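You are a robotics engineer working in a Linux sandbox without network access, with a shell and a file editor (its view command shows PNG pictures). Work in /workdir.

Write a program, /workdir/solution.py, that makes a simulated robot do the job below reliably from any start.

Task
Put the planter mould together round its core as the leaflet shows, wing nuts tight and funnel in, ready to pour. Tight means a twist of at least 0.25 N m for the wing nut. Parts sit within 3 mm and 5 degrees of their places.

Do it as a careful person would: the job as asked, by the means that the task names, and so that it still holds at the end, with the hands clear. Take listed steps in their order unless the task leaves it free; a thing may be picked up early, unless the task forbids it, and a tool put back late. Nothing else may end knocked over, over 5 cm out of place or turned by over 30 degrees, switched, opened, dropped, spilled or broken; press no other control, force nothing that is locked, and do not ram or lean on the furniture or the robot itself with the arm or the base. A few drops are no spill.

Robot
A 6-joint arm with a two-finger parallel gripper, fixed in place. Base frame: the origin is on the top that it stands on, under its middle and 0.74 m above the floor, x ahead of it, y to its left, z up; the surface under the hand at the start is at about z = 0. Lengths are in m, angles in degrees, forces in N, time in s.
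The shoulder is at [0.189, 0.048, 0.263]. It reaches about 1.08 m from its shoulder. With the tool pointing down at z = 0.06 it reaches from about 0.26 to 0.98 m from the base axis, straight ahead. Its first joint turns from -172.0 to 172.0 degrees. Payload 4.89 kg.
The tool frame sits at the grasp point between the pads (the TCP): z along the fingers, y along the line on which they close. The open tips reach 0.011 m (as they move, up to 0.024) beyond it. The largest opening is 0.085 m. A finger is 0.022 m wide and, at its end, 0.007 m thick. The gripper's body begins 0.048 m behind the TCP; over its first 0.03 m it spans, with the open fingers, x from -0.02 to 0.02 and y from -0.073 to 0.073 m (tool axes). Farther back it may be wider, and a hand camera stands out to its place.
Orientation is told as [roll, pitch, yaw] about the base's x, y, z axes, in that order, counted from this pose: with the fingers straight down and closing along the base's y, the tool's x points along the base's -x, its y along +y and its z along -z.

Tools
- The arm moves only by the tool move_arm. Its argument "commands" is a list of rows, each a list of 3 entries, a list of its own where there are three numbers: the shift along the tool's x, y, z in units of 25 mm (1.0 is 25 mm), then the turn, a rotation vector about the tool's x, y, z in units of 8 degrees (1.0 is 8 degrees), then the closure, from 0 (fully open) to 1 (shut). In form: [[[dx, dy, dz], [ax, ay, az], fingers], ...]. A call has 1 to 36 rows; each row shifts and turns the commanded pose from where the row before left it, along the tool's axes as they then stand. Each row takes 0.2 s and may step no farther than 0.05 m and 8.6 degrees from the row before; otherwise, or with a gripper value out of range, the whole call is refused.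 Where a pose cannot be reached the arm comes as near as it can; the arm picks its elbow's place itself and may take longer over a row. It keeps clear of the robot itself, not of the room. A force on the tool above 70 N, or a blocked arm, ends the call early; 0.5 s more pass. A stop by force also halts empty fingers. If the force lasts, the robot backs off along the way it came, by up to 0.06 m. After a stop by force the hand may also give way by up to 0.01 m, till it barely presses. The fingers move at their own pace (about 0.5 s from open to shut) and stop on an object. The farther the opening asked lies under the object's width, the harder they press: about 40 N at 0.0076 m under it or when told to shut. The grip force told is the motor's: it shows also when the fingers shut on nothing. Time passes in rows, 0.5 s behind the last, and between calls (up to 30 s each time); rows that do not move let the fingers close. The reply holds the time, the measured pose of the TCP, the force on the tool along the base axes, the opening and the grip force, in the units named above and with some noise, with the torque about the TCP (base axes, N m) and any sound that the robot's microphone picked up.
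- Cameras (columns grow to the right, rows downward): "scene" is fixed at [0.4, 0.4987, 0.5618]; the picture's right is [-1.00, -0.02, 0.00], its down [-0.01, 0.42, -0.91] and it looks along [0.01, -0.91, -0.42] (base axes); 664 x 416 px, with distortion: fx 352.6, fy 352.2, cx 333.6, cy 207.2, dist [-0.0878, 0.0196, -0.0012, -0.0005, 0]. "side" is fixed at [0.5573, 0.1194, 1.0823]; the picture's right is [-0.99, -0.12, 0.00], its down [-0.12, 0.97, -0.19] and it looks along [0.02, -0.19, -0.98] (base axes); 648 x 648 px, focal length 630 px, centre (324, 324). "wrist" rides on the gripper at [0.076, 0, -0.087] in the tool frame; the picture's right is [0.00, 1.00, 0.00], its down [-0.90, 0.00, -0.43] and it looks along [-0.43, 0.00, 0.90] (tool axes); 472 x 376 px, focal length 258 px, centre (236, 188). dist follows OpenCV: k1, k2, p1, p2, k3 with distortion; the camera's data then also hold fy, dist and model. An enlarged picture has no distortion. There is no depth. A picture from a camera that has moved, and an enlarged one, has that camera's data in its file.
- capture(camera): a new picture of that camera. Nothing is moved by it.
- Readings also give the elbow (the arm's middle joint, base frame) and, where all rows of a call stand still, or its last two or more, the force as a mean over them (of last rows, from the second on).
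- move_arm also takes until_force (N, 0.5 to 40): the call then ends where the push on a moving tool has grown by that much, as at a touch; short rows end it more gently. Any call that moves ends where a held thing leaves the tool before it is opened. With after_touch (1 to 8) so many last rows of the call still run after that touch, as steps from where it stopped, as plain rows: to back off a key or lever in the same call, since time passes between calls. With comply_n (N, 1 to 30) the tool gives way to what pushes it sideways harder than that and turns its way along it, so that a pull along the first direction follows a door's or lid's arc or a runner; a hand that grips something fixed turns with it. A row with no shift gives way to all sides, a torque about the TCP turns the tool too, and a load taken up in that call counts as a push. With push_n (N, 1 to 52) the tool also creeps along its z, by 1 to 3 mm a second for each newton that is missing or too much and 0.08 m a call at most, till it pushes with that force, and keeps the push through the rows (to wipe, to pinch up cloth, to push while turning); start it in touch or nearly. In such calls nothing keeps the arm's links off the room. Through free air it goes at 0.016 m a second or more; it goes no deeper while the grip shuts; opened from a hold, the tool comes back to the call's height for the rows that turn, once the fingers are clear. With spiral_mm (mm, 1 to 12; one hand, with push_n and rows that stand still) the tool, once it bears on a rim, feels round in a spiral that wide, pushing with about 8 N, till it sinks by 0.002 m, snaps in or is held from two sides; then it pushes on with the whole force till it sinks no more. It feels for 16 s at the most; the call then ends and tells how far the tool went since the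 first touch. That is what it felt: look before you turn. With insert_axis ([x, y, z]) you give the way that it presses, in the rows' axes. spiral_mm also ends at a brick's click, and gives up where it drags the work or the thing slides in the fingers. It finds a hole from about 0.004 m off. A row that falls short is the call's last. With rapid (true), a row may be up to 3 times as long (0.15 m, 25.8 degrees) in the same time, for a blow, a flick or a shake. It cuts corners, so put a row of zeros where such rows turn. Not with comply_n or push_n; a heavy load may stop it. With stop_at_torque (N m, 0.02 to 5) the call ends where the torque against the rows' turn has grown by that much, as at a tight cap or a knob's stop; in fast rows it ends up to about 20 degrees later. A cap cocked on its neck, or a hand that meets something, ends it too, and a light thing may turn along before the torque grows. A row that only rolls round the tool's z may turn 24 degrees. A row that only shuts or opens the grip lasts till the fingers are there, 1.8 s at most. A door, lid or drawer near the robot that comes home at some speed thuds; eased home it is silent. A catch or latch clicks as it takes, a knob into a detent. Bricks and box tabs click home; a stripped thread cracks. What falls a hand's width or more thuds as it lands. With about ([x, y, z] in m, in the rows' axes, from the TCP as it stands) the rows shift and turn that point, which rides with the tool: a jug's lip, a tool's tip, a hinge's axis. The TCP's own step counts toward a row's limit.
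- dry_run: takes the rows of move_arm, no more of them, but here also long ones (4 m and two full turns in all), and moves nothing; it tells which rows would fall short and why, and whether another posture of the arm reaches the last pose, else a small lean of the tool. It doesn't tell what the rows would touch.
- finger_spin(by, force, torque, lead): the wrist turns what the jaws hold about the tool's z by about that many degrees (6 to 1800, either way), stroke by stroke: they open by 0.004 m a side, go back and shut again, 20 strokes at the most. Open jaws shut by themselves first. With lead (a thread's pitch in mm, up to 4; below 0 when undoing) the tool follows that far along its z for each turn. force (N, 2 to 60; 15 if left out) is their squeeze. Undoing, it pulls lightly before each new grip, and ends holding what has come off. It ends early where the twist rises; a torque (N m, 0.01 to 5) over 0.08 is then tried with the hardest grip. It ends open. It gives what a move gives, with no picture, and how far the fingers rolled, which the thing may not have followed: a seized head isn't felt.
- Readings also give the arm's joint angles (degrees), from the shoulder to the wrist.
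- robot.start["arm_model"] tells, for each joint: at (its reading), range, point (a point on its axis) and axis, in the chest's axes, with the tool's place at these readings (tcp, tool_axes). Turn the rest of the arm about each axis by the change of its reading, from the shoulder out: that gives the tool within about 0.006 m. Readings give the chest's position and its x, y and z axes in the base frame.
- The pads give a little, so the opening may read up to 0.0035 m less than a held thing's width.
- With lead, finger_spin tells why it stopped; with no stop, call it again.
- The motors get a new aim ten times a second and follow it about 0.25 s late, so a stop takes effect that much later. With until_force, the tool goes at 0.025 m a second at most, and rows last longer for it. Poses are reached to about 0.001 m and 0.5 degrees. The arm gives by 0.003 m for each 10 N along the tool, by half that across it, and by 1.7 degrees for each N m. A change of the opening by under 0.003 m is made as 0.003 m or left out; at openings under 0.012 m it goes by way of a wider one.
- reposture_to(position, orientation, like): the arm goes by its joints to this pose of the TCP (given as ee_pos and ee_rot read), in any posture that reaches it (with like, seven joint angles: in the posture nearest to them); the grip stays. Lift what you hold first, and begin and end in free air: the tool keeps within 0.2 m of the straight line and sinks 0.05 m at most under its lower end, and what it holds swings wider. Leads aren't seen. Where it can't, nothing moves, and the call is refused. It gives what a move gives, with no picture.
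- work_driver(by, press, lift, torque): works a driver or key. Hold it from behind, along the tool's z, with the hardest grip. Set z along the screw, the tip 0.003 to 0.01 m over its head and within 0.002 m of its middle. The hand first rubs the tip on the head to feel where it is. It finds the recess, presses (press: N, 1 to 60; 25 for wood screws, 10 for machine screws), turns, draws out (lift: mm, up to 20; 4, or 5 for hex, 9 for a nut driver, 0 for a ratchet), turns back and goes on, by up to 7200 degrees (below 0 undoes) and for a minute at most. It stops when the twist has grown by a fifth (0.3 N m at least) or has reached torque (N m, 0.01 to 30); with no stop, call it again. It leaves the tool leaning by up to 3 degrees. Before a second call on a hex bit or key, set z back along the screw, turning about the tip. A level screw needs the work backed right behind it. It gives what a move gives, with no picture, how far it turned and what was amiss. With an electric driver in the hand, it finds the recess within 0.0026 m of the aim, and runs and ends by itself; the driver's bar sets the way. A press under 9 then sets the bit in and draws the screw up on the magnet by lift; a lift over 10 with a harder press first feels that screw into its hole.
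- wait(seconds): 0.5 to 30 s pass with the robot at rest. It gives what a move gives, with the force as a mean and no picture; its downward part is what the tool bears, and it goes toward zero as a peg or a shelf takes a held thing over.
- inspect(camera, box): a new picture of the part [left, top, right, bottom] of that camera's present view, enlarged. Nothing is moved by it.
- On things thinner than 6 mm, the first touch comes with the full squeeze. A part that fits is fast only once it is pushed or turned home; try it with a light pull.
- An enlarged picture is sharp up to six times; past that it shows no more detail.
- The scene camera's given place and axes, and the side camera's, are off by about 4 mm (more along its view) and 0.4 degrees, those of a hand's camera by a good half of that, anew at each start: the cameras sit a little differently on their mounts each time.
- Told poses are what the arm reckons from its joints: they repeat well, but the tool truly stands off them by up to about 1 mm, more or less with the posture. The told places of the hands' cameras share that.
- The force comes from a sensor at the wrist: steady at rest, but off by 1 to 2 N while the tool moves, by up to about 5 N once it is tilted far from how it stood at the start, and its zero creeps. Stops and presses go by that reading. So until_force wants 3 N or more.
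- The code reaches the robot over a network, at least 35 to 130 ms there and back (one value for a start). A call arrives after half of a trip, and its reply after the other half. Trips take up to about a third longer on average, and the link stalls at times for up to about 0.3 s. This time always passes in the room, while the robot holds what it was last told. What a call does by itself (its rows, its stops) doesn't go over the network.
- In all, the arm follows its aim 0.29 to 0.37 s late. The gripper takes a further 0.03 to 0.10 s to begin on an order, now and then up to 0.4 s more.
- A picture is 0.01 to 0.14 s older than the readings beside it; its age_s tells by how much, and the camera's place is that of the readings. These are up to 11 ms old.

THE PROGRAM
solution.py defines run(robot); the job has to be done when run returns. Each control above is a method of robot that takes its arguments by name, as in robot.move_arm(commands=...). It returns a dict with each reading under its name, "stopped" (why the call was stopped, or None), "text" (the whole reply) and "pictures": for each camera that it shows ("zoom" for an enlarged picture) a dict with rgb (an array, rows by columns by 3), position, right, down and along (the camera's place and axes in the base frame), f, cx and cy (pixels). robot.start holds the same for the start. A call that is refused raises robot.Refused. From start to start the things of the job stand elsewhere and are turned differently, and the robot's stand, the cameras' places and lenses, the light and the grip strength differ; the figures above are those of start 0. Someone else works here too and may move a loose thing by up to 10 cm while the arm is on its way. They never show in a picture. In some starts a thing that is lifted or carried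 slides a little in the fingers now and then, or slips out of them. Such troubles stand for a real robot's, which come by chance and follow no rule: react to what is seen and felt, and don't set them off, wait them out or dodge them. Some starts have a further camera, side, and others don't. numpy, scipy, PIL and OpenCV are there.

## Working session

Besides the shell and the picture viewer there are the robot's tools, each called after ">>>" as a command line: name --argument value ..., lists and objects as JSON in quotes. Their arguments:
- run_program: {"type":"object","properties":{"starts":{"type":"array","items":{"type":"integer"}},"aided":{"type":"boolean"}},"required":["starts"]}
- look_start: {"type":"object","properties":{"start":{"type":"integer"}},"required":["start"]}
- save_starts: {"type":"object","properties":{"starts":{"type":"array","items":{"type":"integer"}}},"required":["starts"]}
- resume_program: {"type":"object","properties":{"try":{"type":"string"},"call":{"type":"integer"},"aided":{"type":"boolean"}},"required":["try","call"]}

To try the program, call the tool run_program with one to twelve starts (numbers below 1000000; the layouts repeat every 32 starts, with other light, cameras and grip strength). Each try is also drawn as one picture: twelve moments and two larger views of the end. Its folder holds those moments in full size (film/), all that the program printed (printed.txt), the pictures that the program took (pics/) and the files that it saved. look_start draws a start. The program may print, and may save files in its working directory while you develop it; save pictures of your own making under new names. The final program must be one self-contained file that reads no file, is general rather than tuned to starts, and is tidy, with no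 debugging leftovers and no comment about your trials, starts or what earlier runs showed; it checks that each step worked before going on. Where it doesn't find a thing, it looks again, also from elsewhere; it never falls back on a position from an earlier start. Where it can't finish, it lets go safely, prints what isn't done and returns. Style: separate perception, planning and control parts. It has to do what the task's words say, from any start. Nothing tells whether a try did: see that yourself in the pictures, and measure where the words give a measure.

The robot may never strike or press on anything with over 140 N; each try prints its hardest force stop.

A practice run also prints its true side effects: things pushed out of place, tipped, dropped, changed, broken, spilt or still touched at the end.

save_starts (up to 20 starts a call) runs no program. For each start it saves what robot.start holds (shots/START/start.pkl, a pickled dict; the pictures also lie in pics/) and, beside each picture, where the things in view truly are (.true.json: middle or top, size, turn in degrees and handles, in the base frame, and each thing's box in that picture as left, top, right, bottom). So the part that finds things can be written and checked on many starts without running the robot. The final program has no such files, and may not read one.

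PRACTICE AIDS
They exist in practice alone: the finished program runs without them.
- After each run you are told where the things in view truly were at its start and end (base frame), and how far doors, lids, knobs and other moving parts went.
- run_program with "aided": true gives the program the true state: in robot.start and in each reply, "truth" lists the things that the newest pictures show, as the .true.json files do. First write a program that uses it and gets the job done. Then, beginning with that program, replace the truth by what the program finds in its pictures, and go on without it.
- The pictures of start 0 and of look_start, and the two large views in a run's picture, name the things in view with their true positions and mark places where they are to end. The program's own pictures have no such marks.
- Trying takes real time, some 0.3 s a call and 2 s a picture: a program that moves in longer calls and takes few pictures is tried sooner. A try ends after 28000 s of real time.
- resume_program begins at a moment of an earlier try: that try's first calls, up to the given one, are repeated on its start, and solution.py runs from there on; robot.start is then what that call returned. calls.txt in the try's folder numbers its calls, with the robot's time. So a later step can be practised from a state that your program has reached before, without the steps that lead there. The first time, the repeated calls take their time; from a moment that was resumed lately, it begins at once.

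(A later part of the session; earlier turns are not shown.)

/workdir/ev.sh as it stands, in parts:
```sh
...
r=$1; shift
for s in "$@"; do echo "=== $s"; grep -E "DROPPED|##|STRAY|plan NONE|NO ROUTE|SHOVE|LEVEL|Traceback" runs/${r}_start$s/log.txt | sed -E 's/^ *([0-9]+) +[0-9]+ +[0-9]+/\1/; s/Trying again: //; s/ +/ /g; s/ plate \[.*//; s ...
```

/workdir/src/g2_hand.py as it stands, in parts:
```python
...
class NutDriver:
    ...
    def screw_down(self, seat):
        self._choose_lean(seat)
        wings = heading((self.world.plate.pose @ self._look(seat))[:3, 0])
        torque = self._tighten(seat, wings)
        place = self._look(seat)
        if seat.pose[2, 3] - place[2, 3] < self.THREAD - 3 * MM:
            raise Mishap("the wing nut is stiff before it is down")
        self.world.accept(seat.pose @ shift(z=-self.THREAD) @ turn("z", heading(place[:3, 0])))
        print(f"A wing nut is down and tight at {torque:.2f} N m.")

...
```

```bash
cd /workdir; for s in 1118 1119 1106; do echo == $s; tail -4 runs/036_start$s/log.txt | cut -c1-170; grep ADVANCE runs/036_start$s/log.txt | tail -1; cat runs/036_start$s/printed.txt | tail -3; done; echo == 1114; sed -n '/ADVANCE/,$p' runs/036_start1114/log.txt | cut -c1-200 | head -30
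```

```text
== 1118
 780  1307  272  observed o232 eye [ 234. -703.  289.]  foreign 413 | funn@105,-356,25 y0 r0, wing@511,-709,8 y41 r3
 781  1310  273  see [ 218. -840.    0.] 0.3 True tilt 0
 783  1310  273  observed o233 eye [ 181. -900.  288.]  foreign 413 | funn@105,-356,25 y0 r0, wing@511,-709,8 y41 r3
 784  1314  274  see [ 616. -960.    0.] 0.3 True tilt 40
 446   704  102 == ADVANCE
== 1119
 664  1119  203  see [ 895. -276.   17.] 0.222588049937965 True tilt 20
 666  1121  203  see [ 895. -276.   17.] 0.222588049937965 True tilt 28
 668  1123  203  see [ 882. -322.   11.] 0.222588049937965 True tilt 0
 670  1127  204  see [ 881. -320.   12.] 0.222588049937965 True tilt 0
 596   992  168 == ADVANCE
== 1106
 534   875  143  see [  79. -474.   16.] 0.222588049937965 True tilt 20
 536   877  143  see [  79. -474.   16.] 0.222588049937965 True tilt 28
 538   883  143  see [  79. -474.   16.] 0.222588049937965 True tilt 28
 540   885  143  see [  79. -474.   16.] 0.222588049937965 True tilt 20
 297   434   52 == ADVANCE
== 1114
  54    83   18 == ADVANCE foot piece rss 331
  55    86   19  see [  63. -322.   14.] 0.28 True tilt 20
  56    86   19   fit o024 observe coll 0.93  [ 0.3  2.5 -0.2  0.   0.   0. ]
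  57    86   19   rec o025 0.91 foot@62,-319,16 y68 r0 like 0.99
  58    86   19  observed o026 eye [  93. -340.  294.]  foreign 353 | coll@226,-323,15 y0 r0, clam@366,-524,6 y80 r0, funn@437,-251,24 y0 r0, side@163,-718,32 y-115 r0, side@1,-802,33 y-37 r0, side@41
  58    86   20  plan width 50 slant 15 tilt 15>15 final effort 88
  61    96   20   fit o027 pick foot 0.03/0.12 FAIL [ 0.  0.  0.  0.  0. -0.]
  61    96   20 ## Trying again: the foot piece is not where it was seen.
  61    96   20 == ADVANCE foot piece rss 331
  62   101   20  see [  62. -319.   16.] 0.28 True tilt 20
  63   101   20   fit o028 observe coll 0.87  [-0.3 -0.4  0.   0.   0.   0. ]
  64   101   20   rec o029 0.89 foot@-18,-297,16 y67 r0 like 0.99
  65   101   21  observed o030 eye [ 136. -250.  278.]  foreign 353 | coll@225,-324,15 y0 r0, clam@366,-524,6 y80 r0, funn@437,-251,24 y0 r0, side@163,-718,32 y-115 r0, side@1,-802,33 y-37 r0, side@41
  65   101   21  see [ -18. -297.   16.] 0.28 False tilt 20
  65   101   21 ## Trying again: the foot piece is out of sight.
  65   101   21 == ADVANCE foot piece rss 331
  65   101   21  see [ -18. -297.   16.] 0.28 False tilt 20
  65   101   21 ## Trying again: the foot piece is out of sight.
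  65   101   21 == ADVANCE foot piece rss 331
  65   101   21  see [ -18. -297.   16.] 0.28 False tilt 20
  65   101   21 ## Trying again: the foot piece is out of sight.
  65   101   21 == ADVANCE foot piece rss 331
  65   101   21  see [ -18. -297.   16.] 0.28 False tilt 20
  65   101   21 ## Trying again: the foot piece is out of sight.
  65   101   21 == ADVANCE foot piece rss 331
  65   101   21  see [ -18. -297.   16.] 0.28 False tilt 20
  65   101   21 ## Trying again: the foot piece is out of sight.
  65   101   21 == ADVANCE foot piece rss 331
  65   101   22  see [ -18. -297.   16.] 0.28 False tilt 20
  65   101   22 ## Trying again: the foot piece is out of sight.
```

```bash
cd /workdir && for s in 1102 1104 1121 1089 1095 1098 1118 1119 1106; do echo "== $s: $(grep -E 'TOSSED|VARIANT|SHOVE|##|  nut o|STRAY|stage' runs/036_start$s/log.txt | sed -E 's/^ *[0-9]+ +([0-9]+) +[0-9]+ +/\1 /; s/## Trying again: //; s/stopped on the way: stopped in row [0-9]+: the held.*/SLIP/; s/SHOVE.*/SHOVE/; s/nut o.*/OK/; s/STRAY o[0-9]+ [0-9] ([0-9.]+).*tilt ([0-9]+).*/s\1t\2/; s/plan width.*/stage/; s/VARIANT /V/; s/the wing nut //; s/TOSSED /T-/' | cut -c1-32 | sed -E 's/^[0-9]+ (s0|SHOVE|stage)/\1/' | tr '\n' ';' | cut -c1-1100)"; done
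```

```text
== 1102: 208 the side piece lies otherwis;405 V0.6;454 OK;480 T-edge;480 V0.6;s0.16t96;s0.74t22;579 OK;591 T-free;591 V0.6;s0.14t87;s0.18t100;s0.20t109;s0.10t119;s0.00t86;s0.21t106;s0.14t107;s0.00t108;s0.22t80;s0.17t102;s0.00t65;s0.12t115;s0.00t101;1960 OK;1971 T-free;
== 1104: 243 the side piece slipped out o;388 V-0.4;442 OK;452 T-free;452 V-0.4;s0.19t90;s0.09t109;s0.00t96;s0.82t0;887 OK;900 T-free;900 V-0.4;s0.81t0;992 is caught on something.;s0.00t91;s0.10t137;s0.10t105;s0.14t132;s0.02t75;s0.12t91;s0.00t108;s0.81t0;1486 is caught on something.;s0.00t93;s0.11t130;s0.15t84;s0.00t57;s0.26t89;s0.13t128;s0.20t78;s0.07t104;s0.00t87;s0.00t129;s0.18t83;s0.18t91;s0.20t94;s0.19t134;s0.20t81;2330 is not on its stud.;s0.82t97;s0.10t51;s0.81t0;2492 is caught on something.;s0.10t109;s0.09t110;s0.00t85;s0.10t105;s0.00t101;s0.13t96;s0.83t0;3118 OK;3136 T-edge;
== 1121: stage;309 SLIP;stage;450 V0.6;471 the fingers did not close on;493 slipped out of the fingers.;538 OK;554 T-edge;554 V-0.4;608 OK;620 T-free;620 V0.6;s0.78t0;689 OK;702 T-free;702 V-0.4;s0.10t124;s0.08t80;s0.21t99;1268 slipped out of the fingers.;1278 OK;1290 T-free;1290 V0.6;s0.82t0;s0.08t127;s0.00t116;s0.19t42;s0.08t112;s0.11t128;s0.10t120;SHOVE;s0.79t0;s0.10t129;s0.10t121;s0.00t71;s0.00t84;2420 OK;2432 T-free;
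== 1089: 190 the side piece lies otherwis;stage;400 V-0.4;441 OK;452 T-free;452 V0.6;s0.10t119;s0.00t86;s0.12t109;s0.19t84;992 OK;1004 T-free;1004 V0.6;s0.00t98;s0.15t102;s0.16t99;s0.80t0;s0.00t86;s0.46t27;s0.12t109;s0.11t123;s0.77t1;1480 is caught on something.;s0.13t125;s0.09t125;s0.00t32;s0.12t104;s0.80t0;1849 OK;1866 T-edge;
== 1095: 251 SLIP;stage;453 V0.6;498 OK;514 T-edge;514 V-0.4;s0.76t0;575 OK;598 T-edge;598 V0.6;631 the fingers did not close on;657 the fingers did not close on;680 the fingers did not close on;s0.83t121;SHOVE;761 the fingers did not close on;812 slipped out of the fingers.;823 OK;836 T-free;836 V0.6;s0.15t107;s0.12t126;s0.00t98;s0.15t93;s0.09t126;1498 OK;1510 T-free;
== 1098: 386 V-0.4;438 OK;450 T-free;450 V0.6;s0.15t33;s0.00t78;s0.10t126;s0.06t129;s0.08t74;s0.09t91;s0.17t97;s0.14t72;s0.09t68;s0.11t119;s0.00t78;s0.40t31;1663 OK;1675 T-free;
== 1118: stage;324 SLIP;stage;433 SLIP;508 V0.6;530 SLIP;576 OK;588 T-free;588 V-0.4;s0.73t1;682 OK;704 T-edge;704 V-0.4;s0.15t89;s0.14t95;s0.18t97;s0.02t16;s0.43t0;s0.00t92;s0.17t107;s0.00t80;s0.00t89;s0.52t67;
== 1119: 371 V0.6;418 OK;430 T-free;430 V0.6;s0.11t107;s0.00t89;s0.12t95;s0.10t129;s0.00t84;s0.77t1;984 is caught on something.;s0.10t71;s0.13t83;
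== 1106: stage;371 V-0.4;423 OK;434 T-free;434 V-0.4;s0.11t125;s0.00t118;s0.21t119;s0.14t108;s0.13t125;s0.00t90;
```

```bash
cd /workdir && ls && wc -l src/* && diff -r src snap/src_035 | head -100
```

```text
P.pkl
P2.pkl
P3.pkl
build.py
cand0.pkl
cand1.pkl
ctx.sh
dev
e.py
ed.py
ev.sh
geo
lg.sh
log.txt
m_scene0.png
m_scene1.png
m_side0.png
m_side1.png
mont.py
o1.txt
o2.txt
pics
plan_all.sh
runs
shots
slips.py
snap
solution.py
src
st.sh
start0
t.py
t2.py
t_1036.py
t_1118.py
t_1118b.py
t_1118c.py
t_1118d.py
t_264.py
t_cand.py
t_dry.py
t_first.py
t_hue.py
t_inv.py
t_inv2.py
t_leaf.py
t_list.py
t_nutpick.py
t_nutstat.py
t_out.py
t_plan.py
t_rests.py
t_route.py
t_s2.py
t_shove.py
t_stray.py
t_tr.py
t_why2.py
truthlib.py
v.png
v1.png
v2.png
verdict.py
whyplan.py
whyroute.py
   192 src/a_geometry.py
   170 src/b_parts.py
   320 src/c1_pictures.py
   192 src/c2_recognition.py
   242 src/c3_world.py
    91 src/d_kinematics.py
   180 src/e1_space.py
   190 src/e2_grasps.py
   123 src/e3_seats.py
   129 src/f_arm.py
   193 src/g1_scout.py
   280 src/g2_hand.py
   156 src/h_job.py
  2458 total
diff -r src/e3_seats.py snap/src_035/e3_seats.py
57c57
< def shove_of(space, part, floor, fixed, spots, attempt):
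---
> def shove_of(space, part, floor, fixed, spots, aside):
61,62c61
<     From one attempt to the next the stroke passes through its middle or, to turn it, aside of that.
<     It runs higher where the fingers find no room low down.
---
>     A stroke that passes aside of its middle also turns it.
64c63
<     points, table, middle_of_table, strokes = part.points, floor.inside(0.02), floor.inside(0.05), []
---
>     points, height, table, strokes = part.points, part.centre[2] + 2 * MM, floor.inside(0.05), []
73,89d71
<     def off_part(pose):
<         return distances_to_hand(apply(inverse(pose), points), 0).min()
< 
<     def is_free(pose):
<         return all(space.admits(shift(z=lift) @ pose, 0, 2.5 * MM) for lift in (0, 0.025, 0.05))
< 
<     @lru_cache(maxsize=None)
<     def starts(height, aside, way):
<         track = shift(*part.centre[:2], height) @ turn("z", way) @ shift(y=aside)
<         x, y, z = apply(inverse(track), points).T
<         behind = track @ shift(np.min(x, initial=0, where=(np.abs(y) < 0.015) & (z > -6 * MM)) - 0.017)
<         poses = [behind @ turn("z", yaw) @ turn("y", lean) @ TOOL_DOWN @ shift(z=-finger_reach(0))
<                  for lean in (0, 20, -20, 35, -35) for yaw in range(0, 360, 30)]
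<         return [pose for pose in poses if off_part(pose) > 2 * MM and is_free(pose)]
< 
<     heights = part.centre[2] + 2 * MM, points[:, 2].max() - 3 * MM, points[:, 2].max() + 2 * MM
<     asides = part.kind.radius * np.roll((0, 0.45, -0.45), -attempt)
95d76
<             merit = min(footprints.query(goal[:2])[0], 0.12) + 0.5 * length - 0.4 * astray - brushing
97,104c78,89
<                 merit += 0.15 * floor.at(middle_of_table, goal[None])[0]
<                 strokes += [(merit - 0.05 * i - 0.02 * j, height, aside, heading(way), length)
<                             for i, height in enumerate(heights) for j, aside in enumerate(asides)]
<     for _, height, aside, way, length in sorted(strokes, reverse=True):
<         for start in starts(height, aside, way):
<             poses = straight(start, shift(*(length + 0.009) * turn("z", way)[:3, 0]) @ start, 0.012)
<             if any(off_part(shift(z=1.5 * MM) @ pose) == 0 for pose in poses) and all(map(is_free, poses)):
<                 return start, poses[-1]
---
>                 strokes.append((min(footprints.query(goal[:2])[0], 0.12) + 0.5 * length - 0.4 * astray - brushing, heading(way), length))
>     for _, way, length in sorted(strokes, reverse=True):
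>         track = shift(*part.centre[:2], height) @ turn("z", way) @ shift(y=aside)
>         x, y, z = apply(inverse(track), points).T
>         contact = np.min(x, initial=0, where=(np.abs(y) < 0.015) & (z > -2 * MM))
>         for lean, yaw in itertools.product((0, 20, -20, 35, -35), range(0, 360, 30)):
>             hand = turn("z", yaw) @ turn("y", lean) @ TOOL_DOWN @ shift(z=-finger_reach(0))
>             start, end = (track @ shift(contact + along) @ hand for along in (-0.017, length - 0.008))
>             poses = [start, *straight(start, end, 0.015)]
>             if distances_to_hand(apply(inverse(start), points), 0).min() > 2 * MM and all(
>                     space.admits(shift(z=lift) @ pose, 0, 2.5 * MM) for lift in (0, 0.025, 0.05) for pose in poses):
>                 return start, end
diff -r src/g2_hand.py snap/src_035/g2_hand.py
10c10
<     OVER_STUDS, SKIM = 0.15, 0.6 * MM
---
>     OVER_STUDS = 0.15
53c53
<             arm.settle(shift(z=spread - shut + self.SKIM) @ arm.pose if touched else planned)
---
>             arm.settle(shift(z=spread - shut + 0.6 * MM) @ arm.pose if touched else planned)
79,82c79
<         """Lowers the held part into its seat, at a place in the plate's frame, till it rests; keeps hold of it.
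< 
<         A nut is left to drop the last bit of the way, since pressing on it may flip it out of the fingers.
<         """
---
>         """Lowers the held part into its seat, at a place in the plate's frame, till it rests; keeps hold of it."""
84d80
<         forces, end = ((8, 8, 8), 1.5 * MM) if seat.kind is NUT else ((8, 15, 25), -2.5 * MM)
88c84
<         for force in forces:
---
>         for force in (8, 15, 25):
94,95c90,91
<             self._lower(seat, goal, low, end, force)
<             if self.part.pose[2, 3] - goal[2, 3] < max(end, 0) + 1.5 * MM:
---
>             self._lower(seat, goal, low, min(force, 8) if seat.kind is NUT else force)
>             if self.part.pose[2, 3] - goal[2, 3] < (2.5 if seat.kind is NUT else 1.5) * MM:
100c96
<     def _lower(self, seat, goal, height, end, force):
---
>     def _lower(self, seat, goal, height, force):
106c102
<             self._move(self._aim_for(shift(z=end) @ goal), step=0.002, until_force=force)
---
>             self._move(self._aim_for(shift(z=-2.5 * MM) @ goal), step=0.002, until_force=force)
diff -r src/h_job.py snap/src_035/h_job.py
113c113
<         stroke = shove_of(space, part, world.floor, fixed, spots, len(self.awkward))
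---
>         stroke = shove_of(space, part, world.floor, fixed, spots, 0.45 * part.kind.radius * (len(self.awkward) % 2))
```

```bash
cd /workdir && cat src/g1_scout.py
```

```text
# ======================================================================================
# Control: looking for things
# ======================================================================================

class Scout:
    """Carries the camera about to keep the world up to date."""

    def __init__(self, robot):
        self.arm, self.kinematics, self.world = Arm(robot), Kinematics(robot.start), World()
        self.eyes = Eyes(robot, self.arm)
        self.used_views, self.checked = [], []

    def space(self, but=None):
        return Space(self.kinematics, self.world.clouds(but), self.world.wall)

    def travel(self, pose, opening, load=None):
        legs = Router(self.space(), opening, load).route(self.arm.aim, pose)
        if legs is None:
            raise Mishap("no free way")
        self._go_along(legs)

    def _go_along(self, legs):
        arm = self.arm
        for leg in legs:
            stopped = arm.travel(leg)
            if stopped == arm.FELL_SHORT:
                self.kinematics.bar(arm.joints, leg[-1])
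            if stopped:
                raise Mishap(f"stopped on the way: {stopped}")

    def go_to_see(self, target, distance, **wishes):
        """Brings a target into view; whether there is a way."""
        space = self.space()
        for pose in itertools.islice(viewpoints(space, self.eyes.mount, target, distance, self.arm.joints, **wishes), 3):
            legs = Router(space, self.arm.opening).route(self.arm.aim, pose)
            if legs:
                try:
                    self._go_along(legs)
                    return True
                except Mishap as mishap:
                    print(f"Looking from elsewhere: {mishap}.")
        return False

    def survey(self):
        """Maps the table from high above, finds the leaflet, the plate and the parts, and calibrates the camera."""
        floor, base, space = self.world.floor, self.kinematics.base, self.space()
        azimuth, pictures = heading(self.arm.pose[:3, 3] - base), []
        waiting = [a for a in wrap(azimuth + 30.0 * np.arange(-5, 6)) if space.admits(outlook(base, a), FULL_OPENING, 0.01)]
        over_table = waiting
        while over_table:
            azimuth = min(over_table, key=lambda a: abs(a - azimuth))
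            waiting.remove(azimuth)
            self.travel(outlook(base, azimuth), self.arm.opening)
            pictures.append(self.eyes.wide())
            floor.add_bare(pictures[-1])
            ahead = np.array([base + 0.5 * turn("z", a)[:3, 0] for a in waiting]).reshape(-1, 3)
            over_table = list(itertools.compress(waiting, floor.at(floor.inside(0), ahead)))
        self.world.place_leaflet(pictures)
        floor.foreign = floor.inside(0.015) & ~floor.bare
        for picture in pictures:
            floor.foreign &= ~floor.cells_of(picture, hidden_by(picture, self.world.things()) & ~picture.hand_mask)
        self.sweep(0.45, lambda: False)
        self.find_plate()
        self.calibrate()
        self.world.place_leaflet(pictures)
        self.world.bystanders = floor.clutter()

    def calibrate(self):
        """Corrects the camera's told place by looking at the plate from several sides."""
        plate, tools, pictures = self.world.plate, [], []
        first = np.copysign(120, -self.arm.joints[5])
        for roll, distance in ((first / 2, 0.5), (first, 0.22), (0, 0.22), (-first, 0.22)):
            if self.go_to_see(plate.pose[:3, 3] + 0.04 * UP, distance, rolls=roll + np.array([-20, 0, 20])):
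                tools.append(self.arm.pose)
                pictures.append(self.eyes.close(plate.points))
        plate.pose[2, 3] = 0.0
        fit = Fit([plate], pictures, leeway(4, 4, 1, 0, 0, 2), self.world.scattered,
                  lens_spread=np.r_[leeway(2.5, 2.5, 3, 0.3, 0.3, 0.3), 0.003])
        if len(pictures) < 2 or fit.score < 0.6:
            self.world.plate_lost = True
            raise Mishap("the plate is not where it was seen")
        self.eyes.align(tools, pictures)
        self.eyes.lens += fit.lens_change
        plate.pose = fit.poses[0]

    def sweep(self, distance, done, everywhere=False, kind=None):
        """Looks at whatever is unknown on the table, or at all of it, till done() holds; also for strays of a kind."""
        floor, (normal, offset) = self.world.floor, self.world.wall
        x, y, _ = floor.cells.transpose(2, 0, 1)
        waiting = floor.near(self.kinematics.base, 1.12) & (floor.cells @ normal < offset)
        waiting &= (x > PLINTH.vertices[:, 0].max()) | (np.abs(y - PLINTH.vertices[:, 1].mean()) > 0.2)
        while not done():
            wanted = waiting & ((floor.inside(0.02) if everywhere else floor.occupied) | floor.frontier)
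            target = floor.densest(wanted, 0.4 * distance, self.arm.pose[:3, 3])
            if target is None:
                return
            waiting &= ~floor.near(target, 0.2 * distance)
            if self.go_to_see(target, distance, used=self.used_views):
                picture = self.world.observe(self.eyes)
                sharp = ~widened(np.pad(picture.hand_mask[1:-1, 1:-1], 1, constant_values=True), 25)
                waiting &= ~(floor.cells_of(picture, sharp) & floor.near(target, 0.8 * distance))
                if kind and not done():
                    self.follow_traces(kind, picture)

    def search(self, kind, done):
        """Looks ever closer and more widely for a part of a kind, till done() holds; whether it does."""
        self.sweep(0.3, done)
        for distance in (0.42, 0.3):
            self.checked = []
            if kind is not PLATE:
                self.look_round(self.world.plate.centre, kind, done)
            self.sweep(distance, done, True, None if kind is PLATE else kind)
        return done()

    def look_round(self, place, kind, done):
        """Looks at a place from several sides, till done() holds."""
        used = []
        while len(used) < 3 and not done() and self.go_to_see(place, 0.33, used=used):
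            picture = self.world.observe(self.eyes)
            used.append(picture.eye)
            if not done():
                self.follow_traces(kind, picture)

    def follow_traces(self, kind, picture):
        """Looks closely at whatever has a kind's colour in a picture and is not yet known, till it finds such a part."""
        world = self.world
        witness = Witness(picture, kind, world.things())
        for place in witness.places(world.floor.region(picture) | np.isfinite(witness.depth))[:3]:
            if all(np.linalg.norm((place - other)[:2]) > 0.04 for other in self.checked):
                self.checked.append(place)
                part = self.stray_at(kind, place)
                if part and part.grade > (0.55 if kind is NUT else 0.66):
                    world.add_stray(part)
                    return

    def stray_at(self, kind, place, but=None):
        """The part of a kind that shows best near a place from several sides, in whatever attitude; or None."""
        witnesses, known = [], self.world.things(but)
        for margin in (0.05, 0.04, 0.015, 0.015):
            if self.go_to_see(place, 0.2 + kind.radius, used=[witness.picture.eye for witness in witnesses], size=0.03):
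                picture = self.eyes.close(place + kind.radius * np.vstack([np.eye(3), -np.eye(3)]), margin)
                witnesses.append(Witness(picture, kind, known))
                place = meeting_point(witnesses, place, kind.radius)
        if sum(witness.traces.any() for witness in witnesses) < 2:
            return None
        return recognise_stray(witnesses, kind, known, place)

    def find_plate(self):
        world = self.world
        if world.plate_lost and world.plate and self.go_to_see(world.plate.centre, 0.35):
            if not world.locate_mould(self.eyes.wide(), world.newest):
                world.observe(self.eyes)
        if not self.search(PLATE, lambda: not world.plate_lost):
            raise Missing("the plate was not found")

    def find_lost(self):
        """Looks for the part that has got away, first where it was last."""
        world, kind, self.checked = self.world, self.world.lost.kind, []
        self.look_round(world.lost.centre, kind, lambda: world.accounts_for(kind))
        world.lost = None
        self.search(kind, lambda: world.accounts_for(kind))

    def find(self, kind, rank):
        """The best ranked loose part of a kind, as it shows from near by."""
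        world = self.world
        for _ in range(8):
            self.find_plate()
            if not self.search(kind, lambda: world.loose_of(kind)):
                world.forget_loose()
                if not self.search(kind, lambda: world.loose_of(kind)):
                    raise Missing(f"a {kind.name} was not found")
            part = min(world.loose_of(kind), key=rank)
            if not self.go_to_see(part.centre, 0.28, used=self.used_views, size=part.kind.radius + 0.03):
                raise Mishap(f"the {kind.name} is out of sight")
            self.used_views.append(apply(self.arm.pose, self.eyes.mount[:3, 3]))
            seen = world.examine(self.eyes, part)
            if seen is None:
                world.lost = part
                self.find_lost()
            elif not world.plate_lost:
                return seen if seen.stray or seen.grade > (0.45 if kind is NUT else 0.65) else self.second_look(seen)
        raise Mishap(f"the {kind.name} does not show clearly")

    def second_look(self, part):
        """A part that shows poorly as it would lie on the table may lean on something."""
        stray = self.stray_at(part.kind, part.centre, but=part)
        if stray is None or stray.grade < part.grade + 0.1 or np.linalg.norm(stray.centre - part.centre) > 0.04:
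            return part
        self.world.loose.remove(part)
        self.world.add_stray(stray)
        return stray
```

```bash
cd /workdir && cat src/c2_recognition.py src/c3_world.py
```

```text
# ======================================================================================
# Perception: telling parts by their colour and outline
# ======================================================================================

def hidden_by(picture, parts):
    """The pixels that the hand, the robot's plinth or some parts take up."""
    mask = picture.hand_mask | widened(picture.mask_of(PLINTH.vertices[None]), 4)
    for part in parts:
        mask |= picture.cover(part)
    return mask


def blobs_of(picture, region, size=14 * MM):
    """The patches in a region that are not bare table and are large enough to be a part, largest first."""
    mask = cv2.morphologyEx((region & ~picture.bare).astype(np.uint8), cv2.MORPH_OPEN, np.ones((2, 2)))
    count, labels, stats, centres = cv2.connectedComponentsWithStats(mask)
    blobs = []
    for label in sorted(range(1, count), key=lambda label: -stats[label, cv2.CC_STAT_AREA]):
        place = picture.ground(centres[label], 0.0)
        if place is not None and stats[label, cv2.CC_STAT_AREA] > (size * picture.pixels_per_metre(place)) ** 2:
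            blobs.append(labels == label)
    return blobs


def evidence(picture, kind, hidden):
    """For each pixel: how much it speaks for a part of this kind, whether it shows, whether it has the kind's colour."""
    own = picture.coloured(kind.colour) & ~hidden
    return np.dstack([0.5 * own + 0.5 * (~picture.bare & ~hidden), ~hidden, own]).astype(np.float32)


def likeness(picture, part, hidden):
    """How well a part's silhouette matches the colours (0 to 1); None if too little of the part shows."""
    inside = picture.silhouette(part)
    around = widened(inside, 8 * MM * picture.pixels_per_metre(part.centre)) & ~inside
    maps = evidence(picture, part.kind, hidden)
    credit, shown, _ = maps[inside].sum(axis=0)
    if shown * picture.contains(picture.pixels(part.points[::5])).mean() <= 0.55 * inside.sum():
        return None
    return credit / (shown + maps[around, 2].sum())


def guesses(picture, kind, blob, hidden):
    """Slides the kind's silhouettes over a blob: (match, part) for each way that it may lie on the table."""
    pixel = np.argwhere(blob).mean(axis=0)[::-1]
    place = picture.ground(pixel, kind.centre[2])
    if place is None:
        return []
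    scale = min(1.0, 28 / (kind.radius * picture.pixels_per_metre(place)))
    size = np.rint(picture.size * scale).astype(int)
    maps = cv2.resize(evidence(picture, kind, hidden | ~widened(blob, 4)), size, interpolation=cv2.INTER_AREA)
    maps[..., 1] = cv2.resize((~hidden).astype(np.float32), size, interpolation=cv2.INTER_AREA)
    seam, found = int(8 * MM * picture.pixels_per_metre(place) * scale) + 1, []
    for rest in range(len(kind.rests)):
        height = apply(kind.rests[rest], kind.centre)[2]
        place = picture.ground(pixel, height)
        for yaw in range(0, kind.span(rest) or 1, 5 if kind.radius > 0.09 else 15):
            inside = picture.silhouette(Part(kind, kind.lying(rest, *place[:2], yaw)), scale)
            if not inside.any() or maps[..., 2].sum() < 0.12 * inside.sum():
                break
            around = widened(inside, seam) & ~inside
            x, y, w, h = cv2.boundingRect((inside | around).astype(np.uint8))
            kernels = [mask[y:y + h, x:x + w].astype(np.float32) for mask in (inside, inside, around)]
            credit, shown, spill = (cv2.filter2D(maps[..., k], -1, kernels[k], borderType=cv2.BORDER_CONSTANT)
                                    for k in range(3))
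            match = credit / (np.maximum(shown, 0.8 * inside.sum()) + spill)
            _, best, _, at = cv2.minMaxLoc(match)
            moved_to = picture.ground(pixel + (np.array(at) - (x + w // 2, y + h // 2)) / scale, height)
            if moved_to is not None:
                found.append((best, Part(kind, kind.lying(rest, *moved_to[:2], yaw))))
    return found


def play_of(part, distance, degrees):
    """The leeway of a loose part."""
    if part.stray:
        return leeway(*[0.6 * distance] * 3, *[0.6 * degrees] * 3)
    if abs(part.pose[2, 2]) > 0.999:
        return leeway(distance, distance, 0.7, 0, 0, degrees if part.kind.period else 0)
    return leeway(distance, distance, 0.7, 1.5, 1.5, degrees)


def recognise(picture, blob, hidden, others, kinds):
    """The part that explains a blob best as it lies on the table; None if none does."""
    found = sorted((guess for kind in kinds for guess in guesses(picture, kind, blob, hidden)), key=lambda g: -g[0])
    tried, fitted = [], []
    for match, part in found:
        if match < max(0.45, found[0][0] - 0.15) or len(tried) == 8:
            break
        if all(other.kind is not part.kind or gap(other.pose, part.pose)[1] > 20
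               or angle_between(other.pose[2, :3], part.pose[2, :3]) > 10 for other in tried):
            tried.append(part)
            fit = Fit([part], [picture], play_of(part, 3, 6), others)
            fitted.append(Part(part.kind, fit.poses[0]))
            fitted[-1].grade = fit.score * (likeness(picture, fitted[-1], hidden) or 0)
    return max(fitted, key=lambda part: part.grade, default=None)


# ======================================================================================
# Perception: finding a part that has come to lie in any attitude
# ======================================================================================

class Witness:
    """What a picture says of each point in space: for (1) or against (-1) a stray part of some kind being there."""

    def __init__(self, picture, kind, known):
        self.picture, (self.depth, nearest) = picture, picture.rendered(known)
        own, expected = picture.coloured(kind.colour), picture.bare & (nearest < 0)
        mute = hidden_by(picture, [])
        for number, part in enumerate(known):
            shown = nearest == number
            expected |= shown & picture.coloured(part.kind.colour)
            if shown.any() and (part.kind is LEAFLET or part.kind.colour in LOOKALIKES[kind.colour]):
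                mute |= widened(shown, 1 + 3 * MM * picture.pixels_per_metre(part.centre))
        self.traces = cv2.morphologyEx((own & ~mute).astype(np.uint8), cv2.MORPH_OPEN, np.ones((3, 3))) > 0
        self.image = cv2.GaussianBlur(self.traces - (expected & ~own & ~mute).astype(np.float32), (0, 0), 2)

    def places(self, region):
        """Roughly where the larger traces in a region are."""
        places = []
        for blob in blobs_of(self.picture, self.traces & region, 8 * MM):
            ray = unit(self.picture.rays(np.argwhere(blob).mean(axis=0)[::-1]))
            distance = min(np.percentile(self.depth[blob].clip(max=9), 25), -self.picture.eye[2] / ray[2])
            places.append(self.picture.eye + (distance - 0.02) * ray)
        return places

    def votes(self, points, pixels):
        column, row = np.moveaxis(np.clip(pixels + 0.5, 0, self.picture.size - 1).astype(int), -1, 0)
        shown = np.sum((points - self.picture.eye) ** 2, axis=-1) < (self.depth[row, column] + 2 * MM) ** 2
        return np.where(points[..., 2] < -2 * MM, -1, self.image[row, column] * (shown & self.picture.contains(pixels)))

    def merit(self, clouds, cell):
        """For each of some clouds of points, the sum of the votes over its silhouette, which is counted in cells."""
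        pixels = self.picture.pixels(clouds)
        cells = np.floor(pixels / (cell * self.picture.pixels_per_metre(clouds[0, 0]))).astype(int) % 32
        cells = cells[..., 0] + 32 * cells[..., 1] + 1024 * np.arange(len(clouds))[:, None]
        votes = self.votes(clouds, pixels)
        return np.sum(votes / np.bincount(cells.ravel())[cells] + 0.3 * np.minimum(votes, 0), axis=1)


def meeting_point(witnesses, place, radius):
    """The middle of the largest group of points near a place that two witnesses agree on; else that place."""
    cell, size = 4 * MM, np.array([60, 60, 45])
    cells = place * (1, 1, 0) + cell * (np.moveaxis(np.indices(size), 0, -1) - size * (0.5, 0.5, 0))
    weights = np.maximum(sum(witness.votes(cells, witness.picture.pixels(cells)) for witness in witnesses) - 1.2, 0)
    if weights.sum() < 3:
        return place
    peak = cells.reshape(-1, 3)[uniform_filter(weights, int(1.5 * radius / cell)).argmax()]
    weights *= np.linalg.norm(cells - peak, axis=-1) < 1.5 * radius
    return np.tensordot(weights, cells, 3) / weights.sum()


def stray_poses(witnesses, kind, middle):
    """Poses near a point in which a part of the kind covers the most traces and the least else, the best first."""
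    random, cell = np.random.default_rng(0), np.sqrt(kind.mesh.area / 280)
    points = surface_points(kind.rough, cell) - kind.centre
    turns, centres, merits = Rotation.random(600, random).as_matrix(), np.tile(middle, (600, 1)), np.zeros(600)
    for spread, keep in zip(np.geomspace(1, 0.12, 10), np.geomspace(900, 100, 10).astype(int)):
        best = np.argsort(-merits)[:keep]
        steps = random.normal(0, spread, (len(best), 10, 6)) * leeway(4, 4, 6, 9, 9, 9) * (np.arange(10) > 0)[:, None]
        turns = Rotation.from_rotvec(steps[..., 3:].reshape(-1, 3)).as_matrix() @ turns[best].repeat(10, axis=0)
        centres = (centres[best, None] + steps[..., :3]).reshape(-1, 3)
        merits = sum(witness.merit(points @ turns.transpose(0, 2, 1) + centres[:, None], cell) for witness in witnesses)
        best = merits.reshape(-1, 10).argmax(axis=1) + np.arange(0, len(merits), 10)
        turns, centres, merits = turns[best], centres[best], merits[best]
    return [frame(turns[k], centres[k]) @ shift(*-kind.centre) for k in np.argsort(-merits)]


def overlap(part, known, table=0.0):
    """The share of a part that would lie inside the known things or below the table's level."""
    bulk = apply(part.pose, part.kind.bulk)
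    inside = [other.kind.rough.encloses(apply(inverse(other.pose), bulk)) for other in known
              if np.linalg.norm(other.centre - part.centre) < other.kind.radius + part.kind.radius]
    return np.any([bulk[:, 2] < table, *inside], axis=0).mean()


def recognise_stray(witnesses, kind, known, middle):
    """The part of a kind that best explains what the witnesses show round a point; the more edges it explains the better."""
    pictures, tried, fitted = [witness.picture for witness in witnesses], [], []
    for pose in map(kind.right_way_up, stray_poses(witnesses, kind, middle)):
        if len(tried) < 16 and not any(kind.alike(pose, other) for other in tried):
            tried.append(pose)
            for spread in (leeway(3, 3, 4, 8, 8, 8), leeway(1, 1, 1.5, 3, 3, 3)):
                fit = Fit([Part(kind, pose)], pictures, spread, known)
                pose = fit.poses[0]
            part = Part(kind, pose, stray=True)
            share = np.mean([colour_share(picture, part, known) for picture in pictures])
            part.grade = fit.score * min(1.0, 0.5 + share) * np.interp(overlap(part, known), (0.08, 0.2), (1, 0))
            fitted.append((part.grade * fit.count ** 0.15, part))
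    most = max(merit for merit, _ in fitted)
    return next(part for merit, part in fitted if merit >= 0.965 * most)


# ======================================================================================
# Perception: the map of the table and what is known to be on it
# ======================================================================================

class Floor:
    """A grid over the table top that tells what has been in view, what is bare and where something unknown stands."""

    CELL, HALF, CLUTTER_HEIGHT = 0.005, 1.3, 0.06

    def __init__(self):
        steps = np.arange(-self.HALF, self.HALF, self.CELL)
        self.cells = np.stack(np.meshgrid(steps, steps, 0.0), axis=-1)[:, :, 0]
        self.seen, self.bare, self.foreign = np.zeros((3, len(steps), len(steps)), bool)
        self.outline = np.zeros((0, 2))

    def cells_of(self, picture, mask):
        pixels = picture.pixels(self.cells).astype(np.float32)
        return cv2.remap(mask.astype(np.uint8), pixels, None, cv2.INTER_NEAREST) > 0

    def at(self, mask, points):
        column, row = np.clip(np.rint((points[:, :2] + self.HALF) / self.CELL), 0, len(mask) - 1).astype(int).T
        return mask[row, column]

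    def near(self, point, radius):
        return np.linalg.norm(self.cells[..., :2] - point[:2], axis=2) < radius

    def add_bare(self, picture):
        self.seen |= self.cells_of(picture, ~picture.hand_mask)
        self.bare |= self.cells_of(picture, ~widened(~picture.bare | picture.hand_mask, 1))
        self.foreign &= ~self.bare
        solid = cv2.morphologyEx(self.bare.astype(np.uint8), cv2.MORPH_OPEN, np.ones((9, 9))) > 0
        if solid.any():
            self.outline = cv2.convexHull(self.cells[solid, :2].astype(np.float32))[:, 0]

    def add_foreign(self, picture, known):
        """Marks what a picture shows besides the known things; a lone patch on ground once bare is a newcomer."""
        self.foreign &= ~self.cells_of(picture, known & ~picture.hand_mask)
        region = self.region(picture) & ~known
        for blob in blobs_of(picture, region):
            cells = self.cells_of(picture, blob)
            if region[widened(blob, 2)].all() and np.sum(cells & ~self.bare) < 0.2 * cells.sum():
                self.bare &= ~cells
            self.foreign |= cells & ~self.bare

    def inside(self, margin):
        """The cells that lie some way inside the table's outline."""
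        mask = np.zeros(self.bare.shape, np.uint8)
        if len(self.outline):
            cv2.fillConvexPoly(mask, np.rint((self.outline + self.HALF) / self.CELL).astype(np.int32), 1)
        return ~widened(mask == 0, margin / self.CELL)

    def region(self, picture):
        """The pixels in which something on the table may show."""
        cells = self.cells[self.inside(0.012) & self.cells_of(picture, np.ones_like(picture.bare))]
        if len(cells) < 3:
            return np.zeros_like(picture.bare)
        corners = cv2.convexHull(cells[:, :2].astype(np.float32))[:, 0]
        return picture.mask_of(np.c_[corners, np.zeros(len(corners))][None])

    @property
    def occupied(self):
        return cv2.morphologyEx(self.foreign.astype(np.uint8), cv2.MORPH_OPEN, np.ones((3, 3))) > 0

    @property
    def frontier(self):
        """Where the table may go on, though no picture has shown it."""
        return widened(self.inside(0.03), 0.1 / self.CELL) & ~widened(self.seen, 2)

    def densest(self, mask, radius, near):
        """The middle of the largest group of a mask's cells, the nearer the better; None if the mask is all but empty."""
        mask = cv2.morphologyEx(mask.astype(np.uint8), cv2.MORPH_OPEN, np.ones((3, 3))) > 0
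        if not mask.any():
            return None
        amount = cv2.blur(mask.astype(np.float32), (int(2 * radius / self.CELL),) * 2)[mask]
        best = self.cells[mask][np.argmax(np.sqrt(amount) / (0.3 + np.linalg.norm(self.cells[mask] - near, axis=1)))]
        group = self.cells[mask & self.near(best, radius)]
        middle = group.mean(axis=0)
        closest = group[np.argmin(np.linalg.norm(group - middle, axis=1))]
        return middle if np.linalg.norm(closest - middle) < 0.3 * radius else closest

    def clutter(self):
        """Points that fill the room above whatever is unknown."""
        occupied = self.occupied
        top, sides = self.cells[::2, ::2][occupied[::2, ::2]], self.cells[occupied & widened(~occupied, 1)]
        return np.vstack([top + self.CLUTTER_HEIGHT * UP] + [sides + z * UP for z in np.linspace(0.01, self.CLUTTER_HEIGHT, 6)])

    def leaflets(self):
        """Where the leaflet may stand: a straight edge of its width parts bare table from hidden table there."""
        left, top, width, height = cv2.boundingRect(self.bare.astype(np.uint8))
        window = np.s_[top:top + height, left:left + width]
        bare, hidden = (mask[window].astype(np.float32) for mask in (self.bare, self.inside(0.01) & ~self.bare))
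        half, found = LEAFLET.mesh.vertices[:, 0].max(), []
        steps = np.arange(-50, 51) * self.CELL
        for yaw in range(0, 360, 3):
            x, y, _ = apply(turn("z", -yaw), np.stack(np.meshgrid(steps, steps, 0.0), axis=-1)[:, :, 0]).transpose(2, 0, 1)
            along, beside = np.abs(x) < half, np.abs(np.abs(x) - half - 0.012) < 0.012
            front, flanks, edge, back = (mask / mask.sum() for mask in (
                along & (np.abs(y + 0.01) < 0.01), beside & (np.abs(y - 0.012) < 0.012),
                along & (np.abs(y - 0.01) < 0.01), along & (np.abs(y - 0.07) < 0.05)))
            match = cv2.filter2D(bare, -1, 0.35 * front + 0.2 * flanks) + cv2.filter2D(hidden, -1, 0.2 * edge + 0.25 * back)
            _, peak, _, (column, row) = cv2.minMaxLoc(match)
            found.append((peak, shift(*self.cells[window][row, column]) @ turn("z", yaw)))
        poses = [pose for peak, pose in sorted(found, key=lambda entry: -entry[0]) if peak > 0.65]
        return [Part(LEAFLET, pose) for pose in distinct(poses, 0.1, 30, 5)]

    def wall(self, leaflet):
        """The table's edge behind the leaflet, as (normal, offset); it runs square to the longest true edge seen."""
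        corners, beyond = cv2.approxPolyDP(self.outline, 0.008, True)[:, 0], ~widened(~self.seen, 4)
        edges = sorted(zip(corners, np.roll(corners, 1, axis=0)),
                       key=lambda edge: -np.linalg.norm(edge[1] - edge[0]) * self.at(beyond, np.linspace(*edge)).mean())
        skews = [wrap(heading(b - a) - heading(leaflet.pose[:3, 1]), 90) for a, b in edges[:3]]
        normal = (turn("z", next((skew for skew in skews if abs(skew) < 10), 0)) @ leaflet.pose)[:3, 1]
        return normal, np.max(leaflet.points @ normal)


class World:
    """What is known to stand on the table: the leaflet, the plate with what is seated on it, and the loose parts.

    `seated` maps the filled seats to the parts' places on the plate. A part that has been put into the mould is
    `on_trial`, as (seat, place), till it has been seen to sit right. One that has got away is `lost` till it is found.
    `bystanders` are the points of what stood on the table at the outset and does not belong to the mould.
    """

    def __init__(self):
        self.floor, self.wall = Floor(), (np.array([1.0, 0.0, 0.0]), 9.0)
        self.leaflet, self.plate, self.plate_lost = None, None, True
        self.seated, self.loose, self.on_trial, self.lost = {}, [], None, None
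        self.bystanders = np.zeros((0, 3))

    @property
    def mould(self):
        if self.plate is None:
            return []
        return [self.plate] + [Part(seat.kind, self.plate.pose @ place) for seat, place in self.seated.items()]

    @property
    def newest(self):
        return self.on_trial and Part(self.on_trial[0].kind, self.plate.pose @ self.on_trial[1])

    @property
    def scattered(self):
        return [part for part in (self.leaflet, *self.loose) if part is not None]

    def things(self, but=None):
        return [part for part in self.scattered + self.mould if part is not but]

    def accept(self, place):
        self.seated[self.on_trial[0]], self.on_trial = place, None

    def loose_of(self, kind):
        return [part for part in self.loose if part.kind is kind]

    def accounts_for(self, kind):
        """Whether the places of all parts of a kind are known."""
        return sum(part.kind is kind for part in (*self.things(), self.newest) if part) >= kind.count

    def forget_loose(self):
        for part in self.loose:
            self.floor.foreign |= self.floor.near(part.centre, 0.02)
        self.loose = []

    def clouds(self, but=None):
        return [self.floor.clutter()] + [part.points for part in (*self.things(but), self.newest, self.lost) if part]

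    def locate_mould(self, picture, in_front):
        spread = leeway(1.5, 1.5, 0.5, 0, 0, 0.5)
        self.plate_lost = not locate(self.mould, picture, spread, self.scattered + [in_front] * bool(in_front), about=self.plate.pose)
        return not self.plate_lost

    def place_leaflet(self, pictures):
        fits = [Fit([part], pictures, leeway(8, 6, 0, 0, 0, 1.5), self.loose)
                for part in ([self.leaflet] if self.leaflet else self.floor.leaflets())]
        if fits:
            self.leaflet = Part(LEAFLET, max(fits, key=lambda fit: fit.count * fit.score ** 2).poses[0])
            self.wall = self.floor.wall(self.leaflet)

    def observe(self, eyes, refit=()):
        """Takes a picture: forgets the parts that are gone from their places, and names what is not yet explained."""
        picture = eyes.wide()
        for part in refit:
            locate([part], picture, play_of(part, 2, 2), self.things(but=part))
        self.floor.add_bare(picture)
        self.loose = [part for part in self.loose if not self._gone(picture, part)]
        self.plate_lost = self.plate_lost or self._gone(picture, self.plate)
        for blob in blobs_of(picture, self.floor.region(picture) & ~hidden_by(picture, self._sure())):
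            if np.sum(blob & ~hidden_by(picture, self._sure())) > 0.3 * blob.sum():
                self._identify(eyes, picture, blob)
        self.floor.add_foreign(picture, hidden_by(picture, self._sure()))
        return picture

    def examine(self, eyes, part):
        """Takes a close look at a part and its neighbours; returns the part as it shows now, or None."""
        if part.stray:
            fit = Fit([part], [eyes.close(part.points)], play_of(part, 1, 1), self.things(but=part))
            if fit.score > 0.75 * part.grade:
                return part
        self.loose.remove(part)
        self.observe(eyes, [other for other in self.loose if np.linalg.norm(other.centre - part.centre) < 0.12 + other.kind.radius])
        return next((other for other in self.loose_of(part.kind) if np.linalg.norm(other.centre - part.centre) < 0.03), None)

    def add_stray(self, part):
        """Whatever was thought to be where the part now lies has been knocked away."""
        self.loose = [other for other in self.loose if overlap(other, [part], table=-np.inf) < 0.05] + [part]
        self.floor.foreign &= ~self.floor.near(part.centre, part.kind.radius + 0.02)

    def _sure(self):
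        return self.scattered if self.plate_lost else self.things()

    def _gone(self, picture, part):
        match = likeness(picture, part, hidden_by(picture, self.things(but=part)))
        return match is not None and match < 0.5

    def _identify(self, eyes, wide, blob):
        pixels = np.argwhere(blob)[:, ::-1]
        picture = eyes.enlarged(pixels, 6 + 0.1 * np.ptp(pixels, axis=0).max())
        ratio = picture.f / wide.f
        placing = np.c_[ratio * np.eye(2), picture.centre - ratio * wide.centre]
        blob = cv2.warpAffine(widened(blob, 2).astype(np.uint8), placing, tuple(picture.size.tolist())) > 0
        for _ in range(4):
            hidden = hidden_by(picture, self._sure())
            rest = sum(blobs_of(picture, blob & ~hidden), np.zeros_like(blob))
            if not rest.any():
                return
            loaded = self.plate_lost and bool(self.seated)
            part = recognise(picture, rest, hidden, self._sure(), [PLATE] if loaded else KINDS[not self.plate_lost:])
            if part is None or part.grade < (0.25 if loaded else 0.3 if part.kind is NUT else 0.45):
                return
            if part.kind is not PLATE:
                self.loose.append(part)
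            elif not self._take_for_plate(part, picture):
                return

    def _take_for_plate(self, part, picture):
        """Takes a part for the plate, the same way round as before, if what is seated on the plate shows on it."""
        former, self.plate = self.plate, part
        if former and gap(former.pose, part.pose)[1] > 90:
            part.pose = part.pose @ turn("z", 180)
        if not self.locate_mould(picture, self.newest):
            self.plate = former
        return not self.plate_lost
```

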